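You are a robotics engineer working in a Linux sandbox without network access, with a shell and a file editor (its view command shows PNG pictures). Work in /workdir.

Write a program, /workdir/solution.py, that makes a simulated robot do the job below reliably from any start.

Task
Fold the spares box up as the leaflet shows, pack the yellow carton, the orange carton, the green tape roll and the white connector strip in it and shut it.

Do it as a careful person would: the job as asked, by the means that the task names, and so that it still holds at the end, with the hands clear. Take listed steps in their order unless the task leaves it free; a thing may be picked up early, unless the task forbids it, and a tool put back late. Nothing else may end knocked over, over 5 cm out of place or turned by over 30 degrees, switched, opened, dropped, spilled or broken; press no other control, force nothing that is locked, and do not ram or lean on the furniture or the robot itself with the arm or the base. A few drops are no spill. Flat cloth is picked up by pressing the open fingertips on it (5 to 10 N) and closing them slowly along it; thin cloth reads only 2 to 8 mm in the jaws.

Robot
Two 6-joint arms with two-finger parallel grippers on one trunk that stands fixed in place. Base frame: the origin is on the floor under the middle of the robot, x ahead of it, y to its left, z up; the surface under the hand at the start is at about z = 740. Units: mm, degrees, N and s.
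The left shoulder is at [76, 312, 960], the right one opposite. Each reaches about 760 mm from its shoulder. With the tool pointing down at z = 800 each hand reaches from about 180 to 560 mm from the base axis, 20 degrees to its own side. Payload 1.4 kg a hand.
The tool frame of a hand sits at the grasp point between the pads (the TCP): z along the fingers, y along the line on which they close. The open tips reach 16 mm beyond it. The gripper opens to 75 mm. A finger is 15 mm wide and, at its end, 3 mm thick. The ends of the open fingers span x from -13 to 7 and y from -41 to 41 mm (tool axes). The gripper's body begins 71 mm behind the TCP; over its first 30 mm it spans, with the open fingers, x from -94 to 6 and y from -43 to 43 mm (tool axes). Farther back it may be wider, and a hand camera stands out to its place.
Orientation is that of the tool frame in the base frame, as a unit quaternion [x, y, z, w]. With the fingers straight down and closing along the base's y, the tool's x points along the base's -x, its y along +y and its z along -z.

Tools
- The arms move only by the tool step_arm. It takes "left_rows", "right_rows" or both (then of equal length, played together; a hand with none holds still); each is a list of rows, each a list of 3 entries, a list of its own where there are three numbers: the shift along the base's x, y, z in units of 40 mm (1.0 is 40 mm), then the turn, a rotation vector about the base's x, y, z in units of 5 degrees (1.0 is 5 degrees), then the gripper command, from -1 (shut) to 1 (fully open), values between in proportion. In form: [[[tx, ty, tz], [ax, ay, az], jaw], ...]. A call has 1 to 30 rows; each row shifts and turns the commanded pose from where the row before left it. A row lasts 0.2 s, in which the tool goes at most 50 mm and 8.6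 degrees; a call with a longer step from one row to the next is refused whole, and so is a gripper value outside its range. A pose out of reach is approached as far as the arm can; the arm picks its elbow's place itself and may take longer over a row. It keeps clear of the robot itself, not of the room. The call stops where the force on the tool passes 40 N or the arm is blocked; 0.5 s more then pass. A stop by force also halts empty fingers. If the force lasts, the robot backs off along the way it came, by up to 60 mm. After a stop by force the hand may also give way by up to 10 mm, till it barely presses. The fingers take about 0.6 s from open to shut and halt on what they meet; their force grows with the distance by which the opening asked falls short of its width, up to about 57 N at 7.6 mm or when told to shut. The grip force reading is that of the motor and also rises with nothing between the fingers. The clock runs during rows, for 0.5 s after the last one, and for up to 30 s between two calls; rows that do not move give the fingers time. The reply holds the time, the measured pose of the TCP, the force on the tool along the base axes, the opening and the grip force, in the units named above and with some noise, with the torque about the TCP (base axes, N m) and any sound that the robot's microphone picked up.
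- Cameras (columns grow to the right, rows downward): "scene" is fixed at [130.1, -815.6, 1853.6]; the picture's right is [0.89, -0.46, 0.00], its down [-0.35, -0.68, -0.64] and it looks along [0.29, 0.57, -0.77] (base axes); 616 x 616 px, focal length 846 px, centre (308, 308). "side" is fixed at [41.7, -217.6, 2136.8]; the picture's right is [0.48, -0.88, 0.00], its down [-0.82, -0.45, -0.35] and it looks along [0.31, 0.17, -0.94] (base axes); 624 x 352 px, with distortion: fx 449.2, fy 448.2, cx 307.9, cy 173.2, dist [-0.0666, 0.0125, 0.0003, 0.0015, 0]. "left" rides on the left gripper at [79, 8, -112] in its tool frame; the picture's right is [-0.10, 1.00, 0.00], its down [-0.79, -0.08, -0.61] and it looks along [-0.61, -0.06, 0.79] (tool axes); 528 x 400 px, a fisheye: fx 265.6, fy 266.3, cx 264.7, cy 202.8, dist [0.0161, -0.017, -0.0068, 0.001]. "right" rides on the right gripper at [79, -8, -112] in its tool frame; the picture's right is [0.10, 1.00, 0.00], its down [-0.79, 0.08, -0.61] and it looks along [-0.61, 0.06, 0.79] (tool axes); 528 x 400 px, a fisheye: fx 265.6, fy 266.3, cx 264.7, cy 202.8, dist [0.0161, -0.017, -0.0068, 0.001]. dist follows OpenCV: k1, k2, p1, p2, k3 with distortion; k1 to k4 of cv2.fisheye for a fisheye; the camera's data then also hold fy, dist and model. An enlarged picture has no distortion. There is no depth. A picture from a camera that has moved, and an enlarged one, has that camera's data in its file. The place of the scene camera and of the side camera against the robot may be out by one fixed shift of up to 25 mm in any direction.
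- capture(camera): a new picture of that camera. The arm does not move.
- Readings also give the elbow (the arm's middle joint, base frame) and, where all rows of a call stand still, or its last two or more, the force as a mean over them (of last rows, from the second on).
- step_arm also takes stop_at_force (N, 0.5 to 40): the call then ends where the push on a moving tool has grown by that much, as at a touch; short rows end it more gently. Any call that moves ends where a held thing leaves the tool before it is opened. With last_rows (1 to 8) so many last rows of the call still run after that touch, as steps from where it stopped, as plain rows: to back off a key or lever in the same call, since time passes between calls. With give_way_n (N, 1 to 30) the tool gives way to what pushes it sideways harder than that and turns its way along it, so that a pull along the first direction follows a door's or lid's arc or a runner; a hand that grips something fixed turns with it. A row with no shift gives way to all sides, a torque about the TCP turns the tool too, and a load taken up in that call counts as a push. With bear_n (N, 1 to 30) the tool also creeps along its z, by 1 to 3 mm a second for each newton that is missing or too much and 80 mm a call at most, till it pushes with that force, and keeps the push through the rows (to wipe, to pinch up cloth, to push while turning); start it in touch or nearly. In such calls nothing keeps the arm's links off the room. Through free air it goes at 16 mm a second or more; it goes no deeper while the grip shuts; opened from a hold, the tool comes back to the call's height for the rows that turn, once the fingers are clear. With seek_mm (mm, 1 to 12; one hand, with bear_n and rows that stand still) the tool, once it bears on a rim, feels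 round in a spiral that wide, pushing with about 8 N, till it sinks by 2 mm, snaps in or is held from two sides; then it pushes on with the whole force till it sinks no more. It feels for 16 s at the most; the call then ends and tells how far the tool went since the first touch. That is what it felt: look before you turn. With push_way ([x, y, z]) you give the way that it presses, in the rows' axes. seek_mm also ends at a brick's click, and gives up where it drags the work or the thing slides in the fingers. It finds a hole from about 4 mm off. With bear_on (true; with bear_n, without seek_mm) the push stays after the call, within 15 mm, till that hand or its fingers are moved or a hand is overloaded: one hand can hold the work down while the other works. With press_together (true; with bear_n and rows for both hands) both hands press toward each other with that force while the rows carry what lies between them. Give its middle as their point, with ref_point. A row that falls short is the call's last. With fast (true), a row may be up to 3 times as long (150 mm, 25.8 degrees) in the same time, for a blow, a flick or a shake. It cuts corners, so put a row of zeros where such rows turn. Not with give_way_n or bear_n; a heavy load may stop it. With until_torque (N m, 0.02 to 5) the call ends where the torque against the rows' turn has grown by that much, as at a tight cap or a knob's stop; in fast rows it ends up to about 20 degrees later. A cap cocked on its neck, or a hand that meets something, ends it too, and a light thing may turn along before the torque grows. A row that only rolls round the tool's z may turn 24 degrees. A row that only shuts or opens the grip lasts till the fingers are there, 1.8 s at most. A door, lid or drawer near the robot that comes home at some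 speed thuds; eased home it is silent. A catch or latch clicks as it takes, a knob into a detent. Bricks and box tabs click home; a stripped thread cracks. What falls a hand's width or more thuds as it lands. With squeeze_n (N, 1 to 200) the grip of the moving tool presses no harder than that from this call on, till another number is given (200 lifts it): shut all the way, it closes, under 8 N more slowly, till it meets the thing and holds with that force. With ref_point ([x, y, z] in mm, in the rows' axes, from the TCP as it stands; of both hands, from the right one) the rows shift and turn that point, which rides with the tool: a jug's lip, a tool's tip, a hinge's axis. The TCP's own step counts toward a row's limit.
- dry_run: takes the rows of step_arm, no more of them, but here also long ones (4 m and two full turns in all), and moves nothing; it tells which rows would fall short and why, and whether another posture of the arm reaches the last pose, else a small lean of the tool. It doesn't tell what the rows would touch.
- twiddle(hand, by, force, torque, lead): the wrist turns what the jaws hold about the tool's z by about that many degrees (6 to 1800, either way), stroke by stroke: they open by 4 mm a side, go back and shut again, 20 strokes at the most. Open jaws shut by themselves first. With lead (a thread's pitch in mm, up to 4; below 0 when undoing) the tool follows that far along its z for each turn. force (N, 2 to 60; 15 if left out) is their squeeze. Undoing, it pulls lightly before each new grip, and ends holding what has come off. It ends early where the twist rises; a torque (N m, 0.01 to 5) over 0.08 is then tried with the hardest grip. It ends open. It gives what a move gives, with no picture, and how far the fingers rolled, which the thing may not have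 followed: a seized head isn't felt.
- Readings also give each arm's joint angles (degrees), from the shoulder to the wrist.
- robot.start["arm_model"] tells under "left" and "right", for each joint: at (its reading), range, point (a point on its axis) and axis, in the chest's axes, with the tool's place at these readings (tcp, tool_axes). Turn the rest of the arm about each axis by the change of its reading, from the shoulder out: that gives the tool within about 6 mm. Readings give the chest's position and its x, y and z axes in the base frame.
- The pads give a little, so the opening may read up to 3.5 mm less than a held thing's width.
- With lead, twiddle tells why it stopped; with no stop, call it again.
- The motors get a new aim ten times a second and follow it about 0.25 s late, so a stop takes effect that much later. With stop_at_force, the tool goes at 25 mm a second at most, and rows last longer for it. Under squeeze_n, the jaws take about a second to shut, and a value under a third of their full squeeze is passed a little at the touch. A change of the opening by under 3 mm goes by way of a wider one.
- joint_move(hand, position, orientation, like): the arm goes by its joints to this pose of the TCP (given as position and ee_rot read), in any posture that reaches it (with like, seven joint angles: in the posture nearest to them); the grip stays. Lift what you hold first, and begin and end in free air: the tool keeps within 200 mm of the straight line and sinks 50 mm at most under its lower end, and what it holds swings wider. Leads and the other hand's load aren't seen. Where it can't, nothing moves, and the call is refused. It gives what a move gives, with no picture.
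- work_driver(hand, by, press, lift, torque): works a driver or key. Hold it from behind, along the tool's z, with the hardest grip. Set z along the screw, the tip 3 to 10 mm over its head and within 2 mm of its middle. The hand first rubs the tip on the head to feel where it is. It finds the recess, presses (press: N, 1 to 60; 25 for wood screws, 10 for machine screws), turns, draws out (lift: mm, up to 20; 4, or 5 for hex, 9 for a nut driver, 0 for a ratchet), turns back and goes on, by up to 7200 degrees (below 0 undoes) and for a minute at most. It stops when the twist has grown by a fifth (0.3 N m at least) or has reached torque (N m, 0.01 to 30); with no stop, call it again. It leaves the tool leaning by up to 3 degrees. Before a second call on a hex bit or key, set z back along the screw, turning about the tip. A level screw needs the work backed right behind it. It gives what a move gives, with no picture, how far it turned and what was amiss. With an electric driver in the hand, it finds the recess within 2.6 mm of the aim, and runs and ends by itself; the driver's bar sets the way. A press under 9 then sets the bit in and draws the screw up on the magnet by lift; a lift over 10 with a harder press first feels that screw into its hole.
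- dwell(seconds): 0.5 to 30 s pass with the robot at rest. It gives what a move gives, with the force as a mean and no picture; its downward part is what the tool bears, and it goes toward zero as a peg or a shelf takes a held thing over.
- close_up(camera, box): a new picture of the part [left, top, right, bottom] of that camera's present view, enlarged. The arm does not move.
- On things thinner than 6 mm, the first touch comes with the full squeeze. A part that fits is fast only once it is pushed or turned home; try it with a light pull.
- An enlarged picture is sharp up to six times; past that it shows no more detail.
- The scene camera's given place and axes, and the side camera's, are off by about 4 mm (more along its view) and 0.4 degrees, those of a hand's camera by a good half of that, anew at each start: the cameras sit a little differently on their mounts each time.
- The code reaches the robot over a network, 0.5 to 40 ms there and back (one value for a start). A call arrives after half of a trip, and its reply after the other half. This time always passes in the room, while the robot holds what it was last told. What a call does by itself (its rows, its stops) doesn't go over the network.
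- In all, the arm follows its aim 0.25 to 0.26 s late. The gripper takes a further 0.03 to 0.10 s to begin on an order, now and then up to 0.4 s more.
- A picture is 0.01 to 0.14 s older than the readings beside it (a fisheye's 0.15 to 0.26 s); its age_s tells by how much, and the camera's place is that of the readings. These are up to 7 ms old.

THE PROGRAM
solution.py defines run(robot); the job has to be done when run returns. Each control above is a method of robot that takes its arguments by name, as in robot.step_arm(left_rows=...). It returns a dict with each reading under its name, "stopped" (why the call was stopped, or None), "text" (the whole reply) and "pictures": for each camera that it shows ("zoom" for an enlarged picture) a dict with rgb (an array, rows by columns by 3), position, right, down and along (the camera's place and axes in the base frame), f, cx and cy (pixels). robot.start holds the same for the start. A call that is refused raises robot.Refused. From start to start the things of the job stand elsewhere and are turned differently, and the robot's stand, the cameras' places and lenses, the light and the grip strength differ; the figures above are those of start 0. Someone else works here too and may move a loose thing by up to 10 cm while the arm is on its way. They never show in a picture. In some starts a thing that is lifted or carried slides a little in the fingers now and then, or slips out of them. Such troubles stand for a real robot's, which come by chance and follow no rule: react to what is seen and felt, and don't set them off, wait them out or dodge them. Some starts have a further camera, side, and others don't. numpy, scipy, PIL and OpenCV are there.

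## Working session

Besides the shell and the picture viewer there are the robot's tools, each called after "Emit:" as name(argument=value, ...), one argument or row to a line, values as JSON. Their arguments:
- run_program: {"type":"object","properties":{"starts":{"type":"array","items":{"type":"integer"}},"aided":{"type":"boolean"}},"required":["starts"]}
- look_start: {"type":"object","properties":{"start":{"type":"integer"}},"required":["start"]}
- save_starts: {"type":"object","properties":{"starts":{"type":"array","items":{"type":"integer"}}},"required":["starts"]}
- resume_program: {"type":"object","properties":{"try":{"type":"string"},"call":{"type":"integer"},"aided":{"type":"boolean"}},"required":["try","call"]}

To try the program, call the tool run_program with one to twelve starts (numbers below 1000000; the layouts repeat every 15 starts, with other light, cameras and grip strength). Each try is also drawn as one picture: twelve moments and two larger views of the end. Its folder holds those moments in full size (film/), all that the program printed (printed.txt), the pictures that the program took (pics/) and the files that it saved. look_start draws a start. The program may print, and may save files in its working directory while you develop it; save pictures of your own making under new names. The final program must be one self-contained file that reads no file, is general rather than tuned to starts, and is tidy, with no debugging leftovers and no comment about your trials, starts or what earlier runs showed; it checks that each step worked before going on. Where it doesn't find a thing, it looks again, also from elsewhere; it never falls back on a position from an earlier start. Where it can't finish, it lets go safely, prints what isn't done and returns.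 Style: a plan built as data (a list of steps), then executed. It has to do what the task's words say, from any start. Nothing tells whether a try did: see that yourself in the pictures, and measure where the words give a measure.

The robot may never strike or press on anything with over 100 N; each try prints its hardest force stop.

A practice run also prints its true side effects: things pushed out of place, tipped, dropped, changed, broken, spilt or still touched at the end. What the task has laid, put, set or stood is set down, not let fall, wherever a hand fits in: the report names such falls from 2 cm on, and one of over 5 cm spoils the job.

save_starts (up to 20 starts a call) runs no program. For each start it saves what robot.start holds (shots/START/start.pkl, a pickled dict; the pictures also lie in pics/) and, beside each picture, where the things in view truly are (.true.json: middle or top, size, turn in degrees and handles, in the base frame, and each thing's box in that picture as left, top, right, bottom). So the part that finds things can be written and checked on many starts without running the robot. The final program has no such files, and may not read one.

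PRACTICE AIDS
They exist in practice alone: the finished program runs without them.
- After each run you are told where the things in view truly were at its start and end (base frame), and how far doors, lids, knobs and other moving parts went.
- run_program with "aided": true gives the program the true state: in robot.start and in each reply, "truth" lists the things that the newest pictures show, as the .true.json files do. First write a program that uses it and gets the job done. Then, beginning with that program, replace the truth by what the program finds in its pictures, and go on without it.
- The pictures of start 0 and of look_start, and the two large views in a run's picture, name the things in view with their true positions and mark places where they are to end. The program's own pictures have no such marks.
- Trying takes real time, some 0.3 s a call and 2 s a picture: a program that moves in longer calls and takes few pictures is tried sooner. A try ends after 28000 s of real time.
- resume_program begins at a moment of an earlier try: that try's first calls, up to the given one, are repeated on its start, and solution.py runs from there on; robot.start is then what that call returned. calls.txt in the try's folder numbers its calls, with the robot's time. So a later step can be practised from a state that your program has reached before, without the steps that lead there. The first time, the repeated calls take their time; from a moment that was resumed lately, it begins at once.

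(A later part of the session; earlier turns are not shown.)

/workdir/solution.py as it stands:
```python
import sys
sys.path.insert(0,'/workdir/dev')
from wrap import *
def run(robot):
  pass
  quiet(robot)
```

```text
truly, at the start (base frame, mm): spares box middle [470.0, -282.0, 741.0], turned -6.0 degrees; yellow carton middle [394.0, 245.0, 749.0], turned -91.0 degrees; spares box inside top [471.0, -280.0, 743.0], turned -6.0 degrees; orange carton middle [607.0, 140.0, 749.0], turned 73.0 degrees; green tape roll middle [311.0, 117.0, 749.0], turned -114.0 degrees; white connector strip middle [508.0, 228.0, 748.0], turned 36.0 degrees; spares box left back ear middle [372.0, -165.0, 741.0], turned to 0.0 degrees (shut 90.0, open 0.0); spares box left lid wing middle [393.0, -63.0, 741.0], turned to 0.0 degrees (shut 90.0, open 0.0); spares box left side middle [360.0, -270.0, 741.0], turned to 0.0 degrees (shut 90.0, open 0.0); spares box back wall middle [482.0, -177.0, 741.0], turned to -0.0 degrees (shut 90.0, open 0.0); rusty burr middle [355.0, 425.0, 755.0], turned -90.0 degrees; brass thumb nut middle [355.0, 515.0, 747.0], turned -90.0 degrees; spares box lid middle [493.0, -77.0, 741.0], turned to 0.0 degrees (shut 90.0, open 0.0); ring burr middle [355.0, 590.0, 752.0], turned -90.0 degrees; new burr middle [400.0, 355.0, 755.0], turned -90.0 degrees; spares box left front ear middle [349.0, -377.0, 741.0], turned to -0.0 degrees (shut 90.0, open 0.0)
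truly, at the end (base frame, mm): spares box middle [380.0, -278.0, 741.0], turned -7.0 degrees; yellow carton middle [415.0, -229.0, 752.0], turned -7.0 degrees; spares box inside top [380.0, -276.0, 743.0], turned -7.0 degrees; orange carton middle [340.0, -241.0, 752.0], turned 81.0 degrees; green tape roll middle [342.0, -302.0, 752.0], turned -76.0 degrees; white connector strip middle [424.0, -318.0, 751.0], turned 81.0 degrees; spares box wall top middle [370.0, -356.0, 789.0], turned to 91.8 degrees (shut 90.0, open 0.0); spares box left front ear middle [313.0, -348.0, 766.0], turned to 89.6 degrees (shut 90.0, open 0.0); spares box front wall middle [370.0, -359.0, 766.0], turned to 89.4 degrees (shut 90.0, open 0.0); spares box inner wall middle [370.0, -352.0, 766.0], turned to 87.3 degrees (shut 90.0, open 0.0); rusty burr middle [355.0, 425.0, 755.0], turned -90.0 degrees; brass thumb nut middle [355.0, 515.0, 747.0], turned -90.0 degrees; spares box left side middle [294.0, -267.0, 766.0], turned to 89.4 degrees (shut 90.0, open 0.0); spares box right front ear middle [427.0, -363.0, 766.0], turned to 89.6 degrees (shut 90.0, open 0.0); new burr middle [400.0, 355.0, 755.0], turned -90.0 degrees; ring burr middle [355.0, 590.0, 752.0], turned -90.0 degrees
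truly, parts that move: spares box left back ear turns from 90 (shut) to 0 (open) degrees: 0 at the start, -1.9 to 153.8 on the way, 90.7 at the end; spares box left lid wing turns from 90 (shut) to 0 (open) degrees: 0 at the start, 0 to 149.3 on the way, 88 at the end; spares box left side turns from 90 (shut) to 0 (open) degrees: 0 at the start, 0 to 135.8 on the way, 89.4 at the end; spares box back wall turns from 90 (shut) to 0 (open) degrees: -0 at the start, -5.2 to 90.5 on the way, 45.8 at the end; spares box lid turns from 90 (shut) to 0 (open) degrees: 0 at the start, -0.3 to 42.2 on the way, 18.8 at the end; spares box left front ear turns from 90 (shut) to 0 (open) degrees: -0 at the start, -1.9 to 139.4 on the way, 89.6 at the end; spares box inner wall turns from 90 (shut) to 0 (open) degrees: 0 at the start, 0 to 110 on the way, 87.3 at the end; spares box wall top turns from 90 (shut) to 0 (open) degrees: -0 at the start, -3.5 to 93.2 on the way, 91.8 at the end
['CK 837 step 13']

start 274: the program ran to its end; ended at 1809 s after 755 calls; force stops 0; side effects: none; picture: runs/144_start274/film.png
truly, at the start (base frame, mm): spares box middle [515.0, -170.0, 741.0], turned 167.0 degrees; yellow carton middle [491.0, 222.0, 749.0], turned 39.0 degrees; spares box inside top [515.0, -172.0, 743.0], turned 167.0 degrees; orange carton middle [463.0, 66.0, 749.0], turned -63.0 degrees; green tape roll middle [603.0, 177.0, 749.0], turned 12.0 degrees; white connector strip middle [623.0, 52.0, 748.0], turned 62.0 degrees; rusty burr middle [405.0, 425.0, 755.0], turned -90.0 degrees; spares box right side middle [408.0, -145.0, 741.0], turned to 0.0 degrees (shut 90.0, open 0.0); brass thumb nut middle [405.0, 515.0, 747.0],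 turned -90.0 degrees; spares box right back ear middle [384.0, -247.0, 741.0], turned to 0.0 degrees (shut 90.0, open 0.0); ring burr middle [405.0, 590.0, 752.0], turned -90.0 degrees; spares box right front ear middle [433.0, -40.0, 741.0], turned to -0.0 degrees (shut 90.0, open 0.0); new burr middle [450.0, 355.0, 755.0], turned -90.0 degrees; spares box right lid wing middle [369.0, -351.0, 741.0], turned to 0.0 degrees (shut 90.0, open 0.0); spares box back wall middle [491.0, -273.0, 741.0], turned to -0.0 degrees (shut 90.0, open 0.0); coffee grinder middle [545.0, 515.0, 808.0], turned -90.0 degrees
truly, at the end (base frame, mm): spares box middle [447.0, 52.0, 741.0], turned -179.0 degrees; yellow carton middle [478.0, 85.0, 752.0], turned 1.0 degrees; spares box inside top [448.0, 51.0, 743.0], turned -179.0 degrees; orange carton middle [418.0, 17.0, 752.0], turned 180.0 degrees; green tape roll middle [419.0, 76.0, 752.0], turned 33.0 degrees; white connector strip middle [482.0, 6.0, 753.0], turned 59.0 degrees; rusty burr middle [405.0, 425.0, 755.0], turned -90.0 degrees; brass thumb nut middle [405.0, 515.0, 747.0], turned -90.0 degrees; new burr middle [450.0, 355.0, 755.0], turned -90.0 degrees; ring burr middle [405.0, 590.0, 752.0], turned -90.0 degrees; coffee grinder middle [545.0, 515.0, 808.0], turned -90.0 degrees; spares box right front ear middle [389.0, 130.0, 766.0], turned to 89.6 degrees (shut 90.0, open 0.0); spares box wall top middle [446.0, 131.0, 789.0], turned to 91.1 degrees (shut 90.0, open 0.0); scrap tray middle [590.0, 350.0, 751.0], turned -90.0 degrees; spares box front wall middle [446.0, 134.0, 766.0], turned to 89.4 degrees (shut 90.0, open 0.0); spares box inner wall middle [446.0, 127.0, 766.0], turned to 88.1 degrees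 (shut 90.0, open 0.0)
truly, parts that move: spares box right side turns from 90 (shut) to 0 (open) degrees: 0 at the start, 0 to 137.2 on the way, 89.6 at the end; spares box right back ear turns from 90 (shut) to 0 (open) degrees: 0 at the start, -3.8 to 153.3 on the way, 89.4 at the end; spares box right front ear turns from 90 (shut) to 0 (open) degrees: -0 at the start, -3.6 to 138.7 on the way, 89.6 at the end; spares box right lid wing turns from 90 (shut) to 0 (open) degrees: 0 at the start, 0 to 150.8 on the way, 88.2 at the end; spares box back wall turns from 90 (shut) to 0 (open) degrees: -0 at the start, -1.3 to 90.6 on the way, 87.4 at the end; spares box lid flap turns from 90 (shut) to 0 (open) degrees: 0 at the start, 0 to 104.1 on the way, 86.2 at the end; spares box lid turns from 90 (shut) to 0 (open) degrees: 0 at the start, -0.5 to 93.4 on the way, 93.4 at the end; spares box left lid wing turns from 90 (shut) to 0 (open) degrees: 0 at the start, 0 to 153.3 on the way, 89.9 at the end
['CK 755 step 13']

start 289: the program ran to its end; ended at 1925 s after 826 calls; force stops 2, the hardest at 40 N; side effects: none; picture: runs/144_start289/film.png
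truly, at the start (base frame, mm): spares box middle [515.0, -170.0, 741.0], turned 167.0 degrees; yellow carton middle [491.0, 222.0, 749.0], turned 39.0 degrees; spares box inside top [515.0, -172.0, 743.0], turned 167.0 degrees; orange carton middle [463.0, 66.0, 749.0], turned -63.0 degrees; green tape roll middle [603.0, 177.0, 749.0], turned 12.0 degrees; white connector strip middle [623.0, 52.0, 748.0], turned 62.0 degrees; spares box right side middle [408.0, -145.0, 741.0], turned to 0.0 degrees (shut 90.0, open 0.0); spares box right back ear middle [384.0, -247.0, 741.0], turned to 0.0 degrees (shut 90.0, open 0.0); spares box right front ear middle [433.0, -40.0, 741.0], turned to -0.0 degrees (shut 90.0, open 0.0); rusty burr middle [405.0, 425.0, 755.0], turned -90.0 degrees; brass thumb nut middle [405.0, 515.0, 747.0], turned -90.0 degrees; ring burr middle [405.0, 590.0, 752.0], turned -90.0 degrees; new burr middle [450.0, 355.0, 755.0], turned -90.0 degrees; spares box right lid wing middle [369.0, -351.0, 741.0], turned to 0.0 degrees (shut 90.0, open 0.0); spares box back wall middle [491.0, -273.0, 741.0], turned to -0.0 degrees (shut 90.0, open 0.0); spares box front wall middle [540.0, -67.0, 741.0], turned to -0.0 degrees (shut 90.0, open 0.0)
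truly, at the end (base frame, mm): spares box middle [464.0, 48.0, 741.0], turned -176.0 degrees; yellow carton middle [421.0, 67.0, 752.0], turned 93.0 degrees; spares box inside top [464.0, 47.0, 743.0], turned -176.0 degrees; orange carton middle [493.0, 88.0, 752.0], turned -176.0 degrees; green tape roll middle [512.0, 5.0, 752.0], turned -25.0 degrees; white connector strip middle [440.0, 10.0, 751.0], turned 5.0 degrees; rusty burr middle [405.0, 425.0, 755.0], turned -90.0 degrees; brass thumb nut middle [405.0, 515.0, 747.0], turned -90.0 degrees; new burr middle [450.0, 355.0, 755.0], turned -90.0 degrees; ring burr middle [405.0, 590.0, 752.0], turned -90.0 degrees; coffee grinder middle [545.0, 515.0, 808.0], turned -90.0 degrees; scrap tray middle [590.0, 350.0, 751.0], turned -90.0 degrees; spares box wall top middle [459.0, 127.0, 790.0], turned to 80.3 degrees (shut 90.0, open 0.0); spares box front wall middle [459.0, 130.0, 766.0], turned to 89.5 degrees (shut 90.0, open 0.0); spares box inner wall middle [459.0, 123.0, 767.0], turned to 98.7 degrees (shut 90.0, open 0.0); spares box lid flap middle [459.0, 118.0, 763.0], turned to 84.9 degrees (shut 90.0, open 0.0)
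truly, parts that move: spares box right side turns from 90 (shut) to 0 (open) degrees: 0 at the start, 0 to 135.7 on the way, 89.7 at the end; spares box right back ear turns from 90 (shut) to 0 (open) degrees: 0 at the start, -1.8 to 153.5 on the way, 89.8 at the end; spares box right front ear turns from 90 (shut) to 0 (open) degrees: -0 at the start, -1.7 to 138.8 on the way, 89.6 at the end; spares box right lid wing turns from 90 (shut) to 0 (open) degrees: 0 at the start, 0 to 161.8 on the way, 95.7 at the end; spares box back wall turns from 90 (shut) to 0 (open) degrees: -0 at the start, -1.2 to 90.7 on the way, 87.6 at the end; spares box front wall turns from 90 (shut) to 0 (open) degrees: -0 at the start, -1.1 to 90.7 on the way, 89.5 at the end; spares box lid flap turns from 90 (shut) to 0 (open) degrees: 0 at the start, 0 to 112.5 on the way, 84.9 at the end; spares box lid turns from 90 (shut) to 0 (open) degrees: 0 at the start, -0.3 to 94.9 on the way, 94.9 at the end
['CK 826 step 13']

start 288: the program ran to its end; ended at 1755 s after 724 calls; force stops 1, the hardest at 40 N; side effects: none; picture: runs/144_start288/film.png
truly, at the start (base frame, mm): spares box middle [499.0, -97.0, 741.0], turned 148.0 degrees; yellow carton middle [413.0, 240.0, 749.0], turned 50.0 degrees; spares box inside top [499.0, -98.0, 743.0], turned 148.0 degrees; orange carton middle [531.0, 209.0, 749.0], turned 5.0 degrees; green tape roll middle [404.0, 168.0, 749.0], turned -93.0 degrees; white connector strip middle [597.0, 140.0, 748.0], turned 124.0 degrees; spares box right back ear middle [350.0, -128.0, 741.0], turned to 0.0 degrees (shut 90.0, open 0.0); spares box right lid wing middle [304.0, -222.0, 741.0], turned to 0.0 degrees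 (shut 90.0, open 0.0); spares box right side middle [405.0, -39.0, 741.0], turned to 0.0 degrees (shut 90.0, open 0.0); spares box back wall middle [444.0, -187.0, 741.0], turned to -0.0 degrees (shut 90.0, open 0.0); spares box lid middle [391.0, -272.0, 741.0], turned to 0.0 degrees (shut 90.0, open 0.0); new burr middle [400.0, 405.0, 755.0], turned -90.0 degrees; spares box right front ear middle [462.0, 53.0, 741.0], turned to -0.0 degrees (shut 90.0, open 0.0); rusty burr middle [355.0, 475.0, 755.0], turned -90.0 degrees; spares box lid flap middle [341.0, -354.0, 741.0], turned to 0.0 degrees (shut 90.0, open 0.0); spares box left back ear middle [538.0, -244.0, 741.0], turned to 0.0 degrees (shut 90.0, open 0.0)
truly, at the end (base frame, mm): spares box middle [427.0, 0.0, 741.0], turned 179.0 degrees; yellow carton middle [387.0, 25.0, 752.0], turned -90.0 degrees; spares box inside top [427.0, -2.0, 743.0], turned 179.0 degrees; orange carton middle [454.0, 33.0, 752.0], turned 0.0 degrees; green tape roll middle [405.0, -41.0, 752.0], turned -65.0 degrees; white connector strip middle [476.0, -40.0, 751.0], turned 92.0 degrees; rusty burr middle [355.0, 475.0, 755.0], turned -90.0 degrees; new burr middle [400.0, 405.0, 755.0], turned -90.0 degrees; brass thumb nut middle [355.0, 565.0, 747.0], turned -90.0 degrees; ring burr middle [355.0, 640.0, 752.0], turned -90.0 degrees; coffee grinder middle [495.0, 565.0, 808.0], turned -90.0 degrees; scrap tray middle [540.0, 400.0, 751.0], turned -90.0 degrees; spares box right front ear middle [370.0, 79.0, 766.0], turned to 89.6 degrees (shut 90.0, open 0.0); hopper lid middle [470.0, 725.0, 754.0], turned -90.0 degrees; spares box right back ear middle [366.0, -78.0, 765.0], turned to 89.4 degrees (shut 90.0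, open 0.0); spares box wall top middle [427.0, 79.0, 789.0], turned to 91.0 degrees (shut 90.0, open 0.0)
truly, parts that move: spares box right back ear turns from 90 (shut) to 0 (open) degrees: 0 at the start, -14.2 to 152.8 on the way, 89.4 at the end; spares box right lid wing turns from 90 (shut) to 0 (open) degrees: 0 at the start, 0 to 163.7 on the way, 96.7 at the end; spares box right side turns from 90 (shut) to 0 (open) degrees: 0 at the start, 0 to 142.8 on the way, 89.9 at the end; spares box back wall turns from 90 (shut) to 0 (open) degrees: -0 at the start, -3.1 to 90.7 on the way, 87.5 at the end; spares box lid turns from 90 (shut) to 0 (open) degrees: 0 at the start, -0.3 to 94.9 on the way, 94.9 at the end; spares box right front ear turns from 90 (shut) to 0 (open) degrees: -0 at the start, -13.9 to 139.3 on the way, 89.6 at the end; spares box lid flap turns from 90 (shut) to 0 (open) degrees: 0 at the start, 0 to 104.4 on the way, 84.8 at the end; spares box left back ear turns from 90 (shut) to 0 (open) degrees: 0 at the start, -30.8 to 147.7 on the way, 89.4 at the end
['CK 724 step 13']

start 283: the program ran to its end; ended at 1649 s after 688 calls; force stops 1, the hardest at 40 N; side effects: none; picture: runs/144_start283/film.png
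truly, at the start (base frame, mm): spares box middle [417.0, -60.0, 741.0], turned -160.0 degrees; yellow carton middle [424.0, 275.0, 749.0], turned 62.0 degrees; spares box inside top [417.0, -62.0, 743.0], turned -160.0 degrees; orange carton middle [338.0, 176.0, 749.0], turned 48.0 degrees; green tape roll middle [539.0, 280.0, 749.0], turned -80.0 degrees; white connector strip middle [645.0, 115.0, 748.0], turned 134.0 degrees; spares box right front ear middle [276.0, 3.0, 741.0], turned to -0.0 degrees (shut 90.0, open 0.0); spares box right side middle [313.0, -98.0, 741.0], turned to 0.0 degrees (shut 90.0, open 0.0); spares box front wall middle [380.0, 39.0, 741.0], turned to -0.0 degrees (shut 90.0, open 0.0); spares box inner wall middle [361.0, 90.0, 741.0], turned to 0.0 degrees (shut 90.0, open 0.0); spares box wall top middle [371.0, 65.0, 741.0], turned to -0.0 degrees (shut 90.0, open 0.0); spares box right back ear middle [349.0, -197.0, 741.0], turned to 0.0 degrees (shut 90.0, open 0.0); spares box back wall middle [453.0, -160.0, 741.0], turned to -0.0 degrees (shut 90.0, open 0.0); spares box left front ear middle [483.0, 79.0, 741.0], turned to -0.0 degrees (shut 90.0, open 0.0); new burr middle [400.0, 455.0, 755.0], turned -90.0 degrees; spares box left side middle [520.0, -22.0, 741.0], turned to 0.0 degrees (shut 90.0, open 0.0)
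truly, at the end (base frame, mm): spares box middle [445.0, -3.0, 741.0], turned -178.0 degrees; yellow carton middle [473.0, 30.0, 752.0], turned 3.0 degrees; spares box inside top [445.0, -5.0, 743.0], turned -178.0 degrees; green tape roll middle [411.0, -46.0, 752.0], turned 81.0 degrees; white connector strip middle [491.0, -47.0, 751.0], turned 91.0 degrees; rusty burr middle [355.0, 525.0, 755.0], turned -90.0 degrees; new burr middle [400.0, 455.0, 755.0], turned -90.0 degrees; brass thumb nut middle [355.0, 615.0, 747.0], turned -90.0 degrees; coffee grinder middle [495.0, 615.0, 808.0], turned -90.0 degrees; scrap tray middle [540.0, 450.0, 751.0], turned -90.0 degrees; ring burr middle [355.0, 690.0, 752.0], turned -90.0 degrees; spares box right front ear middle [386.0, 74.0, 765.0], turned to 89.6 degrees (shut 90.0, open 0.0); spares box right back ear middle [389.0, -83.0, 765.0], turned to 89.5 degrees (shut 90.0, open 0.0); spares box wall top middle [443.0, 76.0, 790.0], turned to 89.6 degrees (shut 90.0, open 0.0); spares box front wall middle [443.0, 79.0, 766.0], turned to 89.4 degrees (shut 90.0, open 0.0); spares box inner wall middle [443.0, 72.0, 766.0], turned to 89.5 degrees (shut 90.0, open 0.0)
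truly, parts that move: spares box right front ear turns from 90 (shut) to 0 (open) degrees: -0 at the start, -0.6 to 140.3 on the way, 89.6 at the end; spares box right side turns from 90 (shut) to 0 (open) degrees: 0 at the start, 0 to 133.2 on the way, 91 at the end; spares box front wall turns from 90 (shut) to 0 (open) degrees: -0 at the start, -2.9 to 90.5 on the way, 89.4 at the end; spares box inner wall turns from 90 (shut) to 0 (open) degrees: 0 at the start, 0 to 112 on the way, 89.5 at the end; spares box wall top turns from 90 (shut) to 0 (open) degrees: -0 at the start, -1.7 to 92.1 on the way, 89.6 at the end; spares box right back ear turns from 90 (shut) to 0 (open) degrees: 0 at the start, -0.2 to 152.5 on the way, 89.5 at the end; spares box back wall turns from 90 (shut) to 0 (open) degrees: -0 at the start, -2.6 to 90.5 on the way, 87.5 at the end; spares box left front ear turns from 90 (shut) to 0 (open) degrees: -0 at the start, -11.1 to 140.1 on the way, 89.6 at the end
['CK 688 step 13']
FAILED at 127 the right hand met too much force

start 272: the program ran to its end; ended at 1984 s after 814 calls; force stops 1, the hardest at 40 N; side effects: none; picture: runs/144_start272/film.png
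truly, at the start (base frame, mm): spares box middle [483.0, -224.0, 741.0], turned -3.0 degrees; yellow carton middle [523.0, 201.0, 749.0], turned 176.0 degrees; spares box inside top [483.0, -223.0, 743.0], turned -3.0 degrees; orange carton middle [554.0, 128.0, 749.0], turned 44.0 degrees; green tape roll middle [410.0, 133.0, 749.0], turned 123.0 degrees; white connector strip middle [742.0, 197.0, 748.0], turned 1.0 degrees; ring burr middle [355.0, 540.0, 752.0], turned -90.0 degrees; brass thumb nut middle [355.0, 465.0, 747.0], turned -90.0 degrees; spares box left back ear middle [377.0, -114.0, 741.0], turned to 0.0 degrees (shut 90.0, open 0.0); spares box left side middle [372.0, -219.0, 741.0], turned to 0.0 degrees (shut 90.0, open 0.0); coffee grinder middle [495.0, 465.0, 808.0], turned -90.0 degrees; rusty burr middle [355.0, 375.0, 755.0], turned -90.0 degrees; spares box left lid wing middle [392.0, -10.0, 741.0], turned to 0.0 degrees (shut 90.0, open 0.0); hopper lid middle [470.0, 625.0, 754.0], turned -90.0 degrees; spares box back wall middle [488.0, -119.0, 741.0], turned to -0.0 degrees (shut 90.0, open 0.0); spares box left front ear middle [368.0, -326.0, 741.0], turned to -0.0 degrees (shut 90.0, open 0.0)
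truly, at the end (base frame, mm): spares box middle [388.0, -183.0, 741.0], turned -1.0 degrees; yellow carton middle [417.0, -136.0, 752.0], turned -1.0 degrees; spares box inside top [388.0, -181.0, 743.0], turned -1.0 degrees; orange carton middle [437.0, -210.0, 752.0], turned 89.0 degrees; green tape roll middle [340.0, -201.0, 752.0], turned 24.0 degrees; white connector strip middle [348.0, -145.0, 751.0], turned 125.0 degrees; brass thumb nut middle [355.0, 465.0, 747.0], turned -90.0 degrees; rusty burr middle [355.0, 375.0, 755.0], turned -90.0 degrees; ring burr middle [355.0, 540.0, 752.0], turned -90.0 degrees; spares box wall top middle [387.0, -261.0, 789.0], turned to 93.8 degrees (shut 90.0, open 0.0); spares box left front ear middle [330.0, -260.0, 765.0], turned to 89.6 degrees (shut 90.0, open 0.0); spares box front wall middle [387.0, -265.0, 766.0], turned to 89.4 degrees (shut 90.0, open 0.0); spares box inner wall middle [387.0, -257.0, 765.0], turned to 85.3 degrees (shut 90.0, open 0.0); spares box lid flap middle [387.0, -253.0, 763.0], turned to 84.7 degrees (shut 90.0, open 0.0); new burr middle [400.0, 305.0, 755.0], turned -90.0 degrees; coffee grinder middle [495.0, 465.0, 808.0], turned -90.0 degrees
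truly, parts that move: spares box left back ear turns from 90 (shut) to 0 (open) degrees: 0 at the start, -7.1 to 152 on the way, 89.5 at the end; spares box left side turns from 90 (shut) to 0 (open) degrees: 0 at the start, 0 to 139.5 on the way, 90.7 at the end; spares box left lid wing turns from 90 (shut) to 0 (open) degrees: 0 at the start, -0.4 to 159.3 on the way, 88.7 at the end; spares box back wall turns from 90 (shut) to 0 (open) degrees: -0 at the start, -5.5 to 91.1 on the way, 87.5 at the end; spares box left front ear turns from 90 (shut) to 0 (open) degrees: -0 at the start, -6.8 to 140.5 on the way, 89.6 at the end; spares box lid turns from 90 (shut) to 0 (open) degrees: 0 at the start, -0.3 to 94.9 on the way, 94.9 at the end; spares box inner wall turns from 90 (shut) to 0 (open) degrees: 0 at the start, -0.4 to 110.7 on the way, 85.3 at the end; spares box wall top turns from 90 (shut) to 0 (open) degrees: -0 at the start, -4.4 to 97.8 on the way, 93.8 at the end
['CK 814 step 13']
FAILED at 677 no hand can take the white connector strip

start 284: the program ran to its end; ended at 1898 s after 793 calls; force stops 0; side effects: none; picture: runs/144_start284/film.png
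truly, at the start (base frame, mm): spares box middle [443.0, -263.0, 741.0], turned -14.0 degrees; yellow carton middle [357.0, 113.0, 749.0], turned 131.0 degrees; spares box inside top [443.0, -261.0, 743.0], turned -14.0 degrees; orange carton middle [723.0, 91.0, 749.0], turned -16.0 degrees; green tape roll middle [465.0, 114.0, 749.0], turned 155.0 degrees; white connector strip middle [542.0, 188.0, 748.0], turned -163.0 degrees; brass thumb nut middle [355.0, 515.0, 747.0], turned -90.0 degrees; spares box left side middle [335.0, -236.0, 741.0], turned to 0.0 degrees (shut 90.0, open 0.0); rusty burr middle [355.0, 425.0, 755.0], turned -90.0 degrees; ring burr middle [355.0, 590.0, 752.0], turned -90.0 degrees; coffee grinder middle [495.0, 515.0, 808.0], turned -90.0 degrees; spares box left back ear middle [361.0, -134.0, 741.0], turned to 0.0 degrees (shut 90.0, open 0.0); spares box back wall middle [468.0, -160.0, 741.0], turned to -0.0 degrees (shut 90.0, open 0.0); spares box left front ear middle [309.0, -341.0, 741.0], turned to -0.0 degrees (shut 90.0, open 0.0); new burr middle [400.0, 355.0, 755.0], turned -90.0 degrees; spares box front wall middle [417.0, -366.0, 741.0], turned to -0.0 degrees (shut 90.0, open 0.0)
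truly, at the end (base frame, mm): spares box middle [388.0, -144.0, 741.0], turned 11.0 degrees; yellow carton middle [361.0, -184.0, 752.0], turned -167.0 degrees; spares box inside top [388.0, -142.0, 743.0], turned 11.0 degrees; orange carton middle [405.0, -88.0, 752.0], turned 12.0 degrees; green tape roll middle [432.0, -165.0, 752.0], turned 57.0 degrees; white connector strip middle [335.0, -125.0, 751.0], turned -79.0 degrees; rusty burr middle [355.0, 425.0, 755.0], turned -90.0 degrees; brass thumb nut middle [355.0, 515.0, 747.0], turned -90.0 degrees; new burr middle [400.0, 355.0, 755.0], turned -90.0 degrees; ring burr middle [355.0, 590.0, 752.0], turned -90.0 degrees; spares box left front ear middle [347.0, -232.0, 766.0], turned to 89.6 degrees (shut 90.0, open 0.0); spares box wall top middle [403.0, -221.0, 789.0], turned to 92.2 degrees (shut 90.0, open 0.0); coffee grinder middle [495.0, 515.0, 808.0], turned -90.0 degrees; spares box front wall middle [404.0, -224.0, 766.0], turned to 89.4 degrees (shut 90.0, open 0.0); spares box inner wall middle [403.0, -217.0, 766.0], turned to 87.0 degrees (shut 90.0, open 0.0); spares box lid flap middle [402.0, -213.0, 766.0], turned to 85.8 degrees (shut 90.0, open 0.0)
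truly, parts that move: spares box left side turns from 90 (shut) to 0 (open) degrees: 0 at the start, -0.2 to 139.8 on the way, 89.5 at the end; spares box left back ear turns from 90 (shut) to 0 (open) degrees: 0 at the start, -7.8 to 152.8 on the way, 89.4 at the end; spares box back wall turns from 90 (shut) to 0 (open) degrees: -0 at the start, -4.9 to 90.7 on the way, 87.4 at the end; spares box left front ear turns from 90 (shut) to 0 (open) degrees: -0 at the start, -7.5 to 139.3 on the way, 89.6 at the end; spares box front wall turns from 90 (shut) to 0 (open) degrees: -0 at the start, -0.2 to 90.5 on the way, 89.4 at the end; spares box wall top turns from 90 (shut) to 0 (open) degrees: -0 at the start, -4 to 95.5 on the way, 92.2 at the end; spares box left lid wing turns from 90 (shut) to 0 (open) degrees: 0 at the start, -0.5 to 154 on the way, 90.8 at the end; spares box inner wall turns from 90 (shut) to 0 (open) degrees: 0 at the start, 0 to 110.7 on the way, 87 at the end
['CK 793 step 13']

start 270: the program ran to its end; ended at 1810 s after 760 calls; force stops 0; side effects: none; picture: runs/144_start270/film.png
truly, at the start (base frame, mm): spares box middle [489.0, -187.0, 741.0], turned 19.0 degrees; yellow carton middle [335.0, 202.0, 749.0], turned -115.0 degrees; spares box inside top [488.0, -185.0, 743.0], turned 19.0 degrees; orange carton middle [475.0, 176.0, 749.0], turned -90.0 degrees; green tape roll middle [645.0, 43.0, 749.0], turned 128.0 degrees; white connector strip middle [571.0, 167.0, 748.0], turned -160.0 degrees; spares box left side middle [384.0, -223.0, 741.0], turned to 0.0 degrees (shut 90.0, open 0.0); spares box left back ear middle [350.0, -124.0, 741.0], turned to 0.0 degrees (shut 90.0, open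 0.0); spares box back wall middle [454.0, -87.0, 741.0], turned to -0.0 degrees (shut 90.0, open 0.0); brass thumb nut middle [355.0, 465.0, 747.0], turned -90.0 degrees; spares box left front ear middle [420.0, -325.0, 741.0], turned to -0.0 degrees (shut 90.0, open 0.0); ring burr middle [355.0, 540.0, 752.0], turned -90.0 degrees; spares box left lid wing middle [325.0, -22.0, 741.0], turned to 0.0 degrees (shut 90.0, open 0.0); rusty burr middle [355.0, 375.0, 755.0], turned -90.0 degrees; spares box front wall middle [524.0, -287.0, 741.0], turned to -0.0 degrees (shut 90.0, open 0.0); spares box lid middle [421.0, 8.0, 741.0], turned to 0.0 degrees (shut 90.0, open 0.0)
truly, at the end (base frame, mm): spares box middle [404.0, -140.0, 741.0], turned 7.0 degrees; yellow carton middle [454.0, -161.0, 752.0], turned -81.0 degrees; spares box inside top [404.0, -139.0, 743.0], turned 7.0 degrees; orange carton middle [383.0, -182.0, 752.0], turned -173.0 degrees; green tape roll middle [435.0, -98.0, 752.0], turned -168.0 degrees; white connector strip middle [366.0, -110.0, 751.0], turned 98.0 degrees; brass thumb nut middle [355.0, 465.0, 747.0], turned -90.0 degrees; rusty burr middle [355.0, 375.0, 755.0], turned -90.0 degrees; ring burr middle [355.0, 540.0, 752.0], turned -90.0 degrees; new burr middle [400.0, 305.0, 755.0], turned -90.0 degrees; coffee grinder middle [495.0, 465.0, 808.0], turned -90.0 degrees; spares box left front ear middle [356.0, -225.0, 766.0], turned to 89.6 degrees (shut 90.0, open 0.0); spares box wall top middle [414.0, -218.0, 790.0], turned to 85.3 degrees (shut 90.0, open 0.0); spares box front wall middle [414.0, -222.0, 766.0], turned to 89.4 degrees (shut 90.0, open 0.0); spares box inner wall middle [413.0, -215.0, 766.0],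 turned to 93.8 degrees (shut 90.0, open 0.0); spares box lid flap middle [413.0, -210.0, 766.0], turned to 85.9 degrees (shut 90.0, open 0.0)
truly, parts that move: spares box left side turns from 90 (shut) to 0 (open) degrees: 0 at the start, -0.1 to 140.9 on the way, 89.4 at the end; spares box left back ear turns from 90 (shut) to 0 (open) degrees: 0 at the start, -10.1 to 153.6 on the way, 89.4 at the end; spares box back wall turns from 90 (shut) to 0 (open) degrees: -0 at the start, -0.5 to 90.8 on the way, 87.5 at the end; spares box left front ear turns from 90 (shut) to 0 (open) degrees: -0 at the start, -9.8 to 139.6 on the way, 89.6 at the end; spares box left lid wing turns from 90 (shut) to 0 (open) degrees: 0 at the start, 0 to 163.9 on the way, 96.8 at the end; spares box front wall turns from 90 (shut) to 0 (open) degrees: -0 at the start, -0.6 to 92.5 on the way, 89.4 at the end; spares box lid turns from 90 (shut) to 0 (open) degrees: 0 at the start, -0.2 to 93.8 on the way, 93.8 at the end; spares box inner wall turns from 90 (shut) to 0 (open) degrees: 0 at the start, 0 to 109.7 on the way, 93.8 at the end
['CK 760 step 13']

start 276: the program ran to its end; ended at 1799 s after 739 calls; force stops 1, the hardest at 40 N; side effects: none; picture: runs/144_start276/film.png
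truly, at the start (base frame, mm): spares box middle [521.0, -153.0, 741.0], turned 33.0 degrees; yellow carton middle [566.0, 127.0, 749.0], turned -19.0 degrees; spares box inside top [520.0, -151.0, 743.0], turned 33.0 degrees; orange carton middle [399.0, 267.0, 749.0], turned -93.0 degrees; green tape roll middle [502.0, 213.0, 749.0], turned 167.0 degrees; white connector strip middle [630.0, 299.0, 748.0], turned -80.0 degrees; spares box left lid wing middle [322.0, -33.0, 741.0], turned to 0.0 degrees (shut 90.0, open 0.0); spares box left back ear middle [370.0, -125.0, 741.0], turned to 0.0 degrees (shut 90.0, open 0.0); rusty burr middle [405.0, 525.0, 755.0], turned -90.0 degrees; new burr middle [450.0, 455.0, 755.0], turned -90.0 degrees; brass thumb nut middle [405.0, 615.0, 747.0], turned -90.0 degrees; spares box lid middle [408.0, 20.0, 741.0], turned to -0.0 degrees (shut 90.0, open 0.0); spares box left side middle [428.0, -213.0, 741.0], turned to 0.0 degrees (shut 90.0, open 0.0); spares box back wall middle [463.0, -64.0, 741.0], turned to -0.0 degrees (shut 90.0, open 0.0); spares box lid flap middle [355.0, 100.0, 741.0], turned to 0.0 degrees (shut 90.0, open 0.0); ring burr middle [405.0, 690.0, 752.0], turned -90.0 degrees
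truly, at the end (base frame, mm): spares box middle [471.0, -110.0, 741.0], turned 2.0 degrees; yellow carton middle [502.0, -63.0, 752.0], turned -88.0 degrees; spares box inside top [471.0, -108.0, 743.0], turned 2.0 degrees; orange carton middle [432.0, -74.0, 752.0], turned -87.0 degrees; green tape roll middle [509.0, -131.0, 752.0], turned 156.0 degrees; white connector strip middle [441.0, -152.0, 751.0], turned -177.0 degrees; rusty burr middle [405.0, 525.0, 755.0], turned -90.0 degrees; new burr middle [450.0, 455.0, 755.0], turned -90.0 degrees; brass thumb nut middle [405.0, 615.0, 747.0], turned -90.0 degrees; ring burr middle [405.0, 690.0, 752.0], turned -90.0 degrees; spares box left front ear middle [417.0, -190.0, 766.0], turned to 89.6 degrees (shut 90.0, open 0.0); coffee grinder middle [545.0, 615.0, 808.0], turned -90.0 degrees; spares box wall top middle [474.0, -188.0, 789.0], turned to 92.1 degrees (shut 90.0, open 0.0); scrap tray middle [590.0, 450.0, 751.0], turned -90.0 degrees; spares box front wall middle [474.0, -191.0, 766.0], turned to 89.4 degrees (shut 90.0, open 0.0); spares box inner wall middle [474.0, -184.0, 766.0], turned to 87.1 degrees (shut 90.0, open 0.0)
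truly, parts that move: spares box left lid wing turns from 90 (shut) to 0 (open) degrees: 0 at the start, 0 to 150.8 on the way, 88.8 at the end; spares box left back ear turns from 90 (shut) to 0 (open) degrees: 0 at the start, -12.1 to 152.6 on the way, 89.4 at the end; spares box lid turns from 90 (shut) to 0 (open) degrees: -0 at the start, -0.6 to 94.7 on the way, 94.7 at the end; spares box left side turns from 90 (shut) to 0 (open) degrees: 0 at the start, 0 to 141.8 on the way, 89.9 at the end; spares box back wall turns from 90 (shut) to 0 (open) degrees: -0 at the start, -1.3 to 90.6 on the way, 87.5 at the end; spares box lid flap turns from 90 (shut) to 0 (open) degrees: 0 at the start, 0 to 112.7 on the way, 85 at the end; spares box left front ear turns from 90 (shut) to 0 (open) degrees: -0 at the start, -11.8 to 139 on the way, 89.6 at the end; spares box right lid wing turns from 90 (shut) to 0 (open) degrees: 0 at the start, 0 to 153 on the way, 90.1 at the end
['CK 739 step 13']
```

```bash
cd /workdir/dev && cp /tmp/final_v1.py /workdir/solution.py; tail -c 4500 ../runs/144_start1010/trace.txt; ls ../runs/144_start1010 | tail -12
```

```text
 g37/16N(4,6,-3) llw22 | g37/15N(5,6,-3) llw29 | g36/12N(6,6,-4) llw39 | g36/11N(6,6,-4) llw43 | g55/0N(5,4,0) llw21
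425 seen 440,-246,-4 /439,-239,-4 t0 llw=21/21 [110.5 136.1]
[r llw m301] 434   r g7/9N(5,0,1) llw34 | g8/13N(9,4,-2) llw67 | g40/0N(4,3,2) llw38
438 seen 449,-248,-6 /448,-242,-5 t0 llw=37/38 [112.  136.2]
[r llw m346]    !! 445 row 8 (right): the held thing left the tool 
449   r g2/37N(2,3,1) llw59 | g2/37N(9,4,-3) llw112 | g40/0N(2,2,2) llw66
452 seen 442,-246,-7 /441,-241,-6 t0 llw=66/66 [145.5 157.5]
[l llw m457 held] 468   l g0/43N(8,-5,-2) llw124 | g0/43N(0,-1,2)F1,1,-4 llw132 | g0/43N(-3,2,-3) llw78
470 seen 444,-251,-9 /443,-242,-8 t0 llw=80/? [179.5 219.9]
[l llw m444 held] 484   l g0/43N(4,-3,0) llw134 | g0/43N(-2,1,1)F3,0,-4 llw149 | g0/43N(-3,1,-5) llw89
486 seen 444,-251,-9 /443,-242,-8 t0 llw=91/? [181.5 207.7]
[r slide 443,-281,7 m16] 494   r g44/0N(-2,0,0) | g2/56N(-1,1,-1) | g44/0N(3,0,0)
496 seen 446,-280,7 /446,-270,8 t0 l=0/? [206.3 291.1]
[r rlw m166] 513   r g43/0N(-2,-2,-3) rlw2 | g38/12N(-6,-3,-1) rlw4 | g38/12N(-9,-3,-4) rlw9 | g38/11N(-10,-3,-5) rlw17 | g37/11N(-14,-4,-8) rlw26 | g36/13N(-11,-3,-11) rlw61 | g55/0N(6,1,5) rlw31
515 seen 449,-275,7 /449,-268,8 t0 rlw=28/31 [118.  146.4]
[r rlw m251] 531   r g38/0N(-3,-2,-4) rlw35 | g25/4N(-11,-2,-2) rlw56 | g24/2N(-15,-2,-5) rlw62 | g24/2N(-16,-3,-6) rlw69 | g24/0N(-19,-3,-9) rlw78 | g24/0N(-14,-2,-15) rlw108 | g55/0N(5,0,6) rlw58
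533 seen 452,-273,7 /453,-266,8 t0 rlw=54/58 [165.5 195.5]
[l rlw m449 held] 547   l g0/43N(-11,4,-14) rlw144 | g0/43N(-3,4,-5)F0,-1,-3 rlw153 | g0/43N(-2,1,-10) rlw92
549 seen 451,-274,8 /452,-266,10 t0 rlw=91/? [215. 247.]
CK 549 step 7
[r lf m166] 568   r g43/5N(3,0,-1) lf1 | g40/10N(0,-3,1) lf3 | g40/10N(0,-6,-2) lf9 | g37/12N(0,-6,-2) lf16 | g37/11N(0,-6,-2) lf25 | g36/12N(-1,-5,-3) lf61 | g53/0N(3,0,0) lf31
570 seen 453,-275,8 /452,-268,9 t0 lf=29/31 [120.  123.7]
[l lf m319] 581   l g2/56N(1,-4,3) lf51 | g2/56N(4,-9,-2) lf102 | g40/0N(0,-1,0) lf60
583 seen 446,-276,7 /448,-267,8 t0 lf=59/60 [220.5 245.5]
CK 583 step 8
587 seen 450,-273,7 /448,-267,8 t0 lf=59/60 [180.5 193.7]
589 seen 448,-275,7 /448,-267,8 t0 lf=59/60 [170.5 188.9]
CK 589 step 9
[r pick green t120 l0 s0] 599 True gap 47.9 0,0,0 / 330,92,-113 z804 t1 -> box -35,-25,240 606 418,-306,248 / 414,-299,-60 z752 t0 
[l pick yello t0 l0 s0] 620 True gap 33.3 0,0,0 / 392,275,-92 z811 t0 -> table 350,105,60 626 350,105,60 / 343,114,-119 z749 t0 
[r pick yello t90 l0 s0] 639 True gap 51.3 0,0,0 / 321,112,-119 z803 t1 -> box 32,51,180 649 472,-218,188 / 468,-212,8 z752 t0 
[l pick white t0 l34 s0] 660 True gap 19.4 0,0,0 / 495,222,35 z811 t1 -> table 350,105,60 666 350,105,60 / 343,114,61 z748 t0 
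[r pick white t0 l24 s0] 678 True gap 19.4 0,0,0 / 335,95,60 z806 t1 -> box 48,-18,90 686 498,-287,97 / 499,-292,98 z751 t0 
[l pick orang t270 l34 s0] 698 True gap 56.2 0,0,0 / 594,148,73 z799 t2 -> table 350,105,60 704 350,105,60 / 351,107,61 z749 t0 
[r pick orang t0 l12 s0] 717 True gap 29.3 0,0,0 / 356,108,60 z813 t1 -> box -43,39,90 725 402,-241,97 / 400,-243,97 z752 t0 
CK 732 step 10
[r slide 388,-185,-16 m20] 737   r g44/0N(-3,-1,-2) | g2/56N(0,-1,-2) | g44/0N(4,1,3)
   NOFIT 739 [  9.  171.4]
739 seen 390,-189,-17 /389,-180,-16 t0 l=0/? [197.3 255.1]
[l bw m43] 764   l g2/56N(-3,-1,-2) l-0 lf60 | g2/55N(-2,2,-2) bw-0 l0 lf60 | g2/56N(-1,2,2)F0,-1,2 l4 lf60 | g2/56N(-2,0,7)F0,-1,-1 l19 lf60 | g30/0N(-2,-2,-1) l6 lf60 | g34/0N(1,0,-1) l6 lf60
767 seen 387,-183,-17 /388,-179,-16 t0 bw=19/20 l=8/6 lf=59/60 [272.8 311.4]
CK 767 step 11
[r slide 386,-182,-9 m20] 773   r g44/0N(-1,-4,0) | g2/56N(-1,-4,-1) | g44/0N(5,3,3)
775 seen 392,-190,-10 /390,-180,-9 t0 l=8/? [209.7 265.1]
[l bw m27] 830   l g0/43N(-6,-18,-27) l6 lf60 | g0/43N(-4,-2,-4) l6 lf60 | g0/42N(8,11,23) bw20 l32 lf72 | g0/43N(0,-1,-2)F0,-3,0 bw69 l26 | g22/0N(-2,2,-5) bw33 l18 | g22/0N(1,-1,5)F1,-2,0 bw73 l26 | g74/0N(0,2,-1)F0,-2,-1 bw90 l37 | g74/1N(1,5,-3) bw90 l32 | g40/0N(2,3,1) bw90 l32 lf60 | g40/0N(-1,0,1) bw90 l28 lf60 | g74/0N(-3,0,-1) bw62 l22 lf60 | g40/0N(-1,0,-1)F0,0,0 bw61 l22 | g52/0N(-4,5,-9) bw45 l19 | g22/0N(0,2,-1) bw45 l19 | g22/0N(-7,0,-14) bw45 l19 | g52/0N(-2,0,-4) bw45 l19 | g22/0N(1,2,1) bw45 l19 lf60
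   NOFIT 833 [17.  48.8]
   NOFIT 833 [ 7.5 69.5]
   NOFIT 833 [ 19.5 107.7]
   NOFIT 833 [  7.5 123.9]
   NOFIT 835 [ 9.5 19.1]
   NOFIT 835 [3.  8.2]
835 seen 378,-290,-8 /380,-278,-7 t0 bw=102/? l=78/19 lf=85/60 [75.  81.2]
CK 835 step 12
CK 837 step 13
v0734_r.jpg
v0739_r.jpg
v0742_r.jpg
v0744_l.jpg
v0767_l.jpg
v0770_r.jpg
v0775_r.jpg
v0778_r.jpg
v0780_l.jpg
v0812_r.jpg
v0833_l.jpg
v0835_l.jpg
```

```bash
cd /workdir/dev && export OMP_NUM_THREADS=1 OPENBLAS_NUM_THREADS=1; cat pics.py; python3 pics.py 3 528 144:1010:775,778,780,812,833,835; sed -n '775,837p' ../runs/144_start1010/calls.txt | awk '{printf "%s:%s:%s ",$1,$2,substr($4,1,3)}'
```

```text
# pics.py cols size run:start:n,n ...
import sys,glob,cv2,numpy as np
cols,S=int(sys.argv[1]),int(sys.argv[2]); ims=[]
for a in sys.argv[3:]:
    r,s,ns=a.split(':')
    for n in ns.split(','):
        for f in glob.glob(f'/workdir/runs/{r}_start{s}/v{int(n):04d}_*.jpg'):
            i=cv2.resize(cv2.imread(f),(S,S*400//528),interpolation=cv2.INTER_AREA); i=(255*(i/255.)**.75).astype('u1'); cv2.putText(i,f'{s}:{n}',(3,14),0,.5,(0,255,255),1); ims.append(i)
ims+=[ims[0]*0]*(-len(ims)%cols); cv2.imwrite('/workdir/dev/a.png',np.vstack([np.hstack(ims[i:i+cols]) for i in range(0,len(ims),cols)]))
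775:1890.2:cap 776:1895.3:ste 777:1898.1:ste 778:1898.1:cap 779:1903.1:ste 780:1903.2:cap 781:1904.7:ste 782:1905.9:ste 783:1907.0:ste 784:1908.2:ste 785:1909.9:ste 786:1910.9:ste 787:1913.2:ste 788:1917.8:ste 789:1918.7:ste 790:1919.9:ste 791:1921.2:ste 792:1922.5:ste 793:1923.8:ste 794:1925.2:ste 795:1937.7:dwe 796:1939.7:ste 797:1941.2:ste 798:1942.6:ste 799:1943.9:ste 800:1945.1:ste 801:1946.0:ste 802:1947.1:ste 803:1948.0:ste 804:1949.0:ste 805:1949.9:ste 806:1950.9:ste 807:1952.0:ste 808:1953.2:ste 809:1954.2:ste 810:1955.4:ste 811:1958.3:ste 812:1958.4:cap 813:1960.7:ste 814:1961.8:ste 815:1963.0:ste 816:1964.7:ste 817:1965.9:ste 818:1967.0:ste 819:1968.2:ste 820:1969.3:ste 821:1970.5:ste 822:1971.6:ste 823:1973.0:ste 824:1974.1:ste 825:1975.5:ste 826:1978.6:ste 827:1981.4:ste 828:2005.9:dwe 829:2008.7:ste 830:2011.4:ste 831:2014.6:ste 832:2018.3:ste 833:2018.4:cap 834:2030.8:ste 835:2030.9:cap 836:2046.4:ste 837:2047.5:ste 
```

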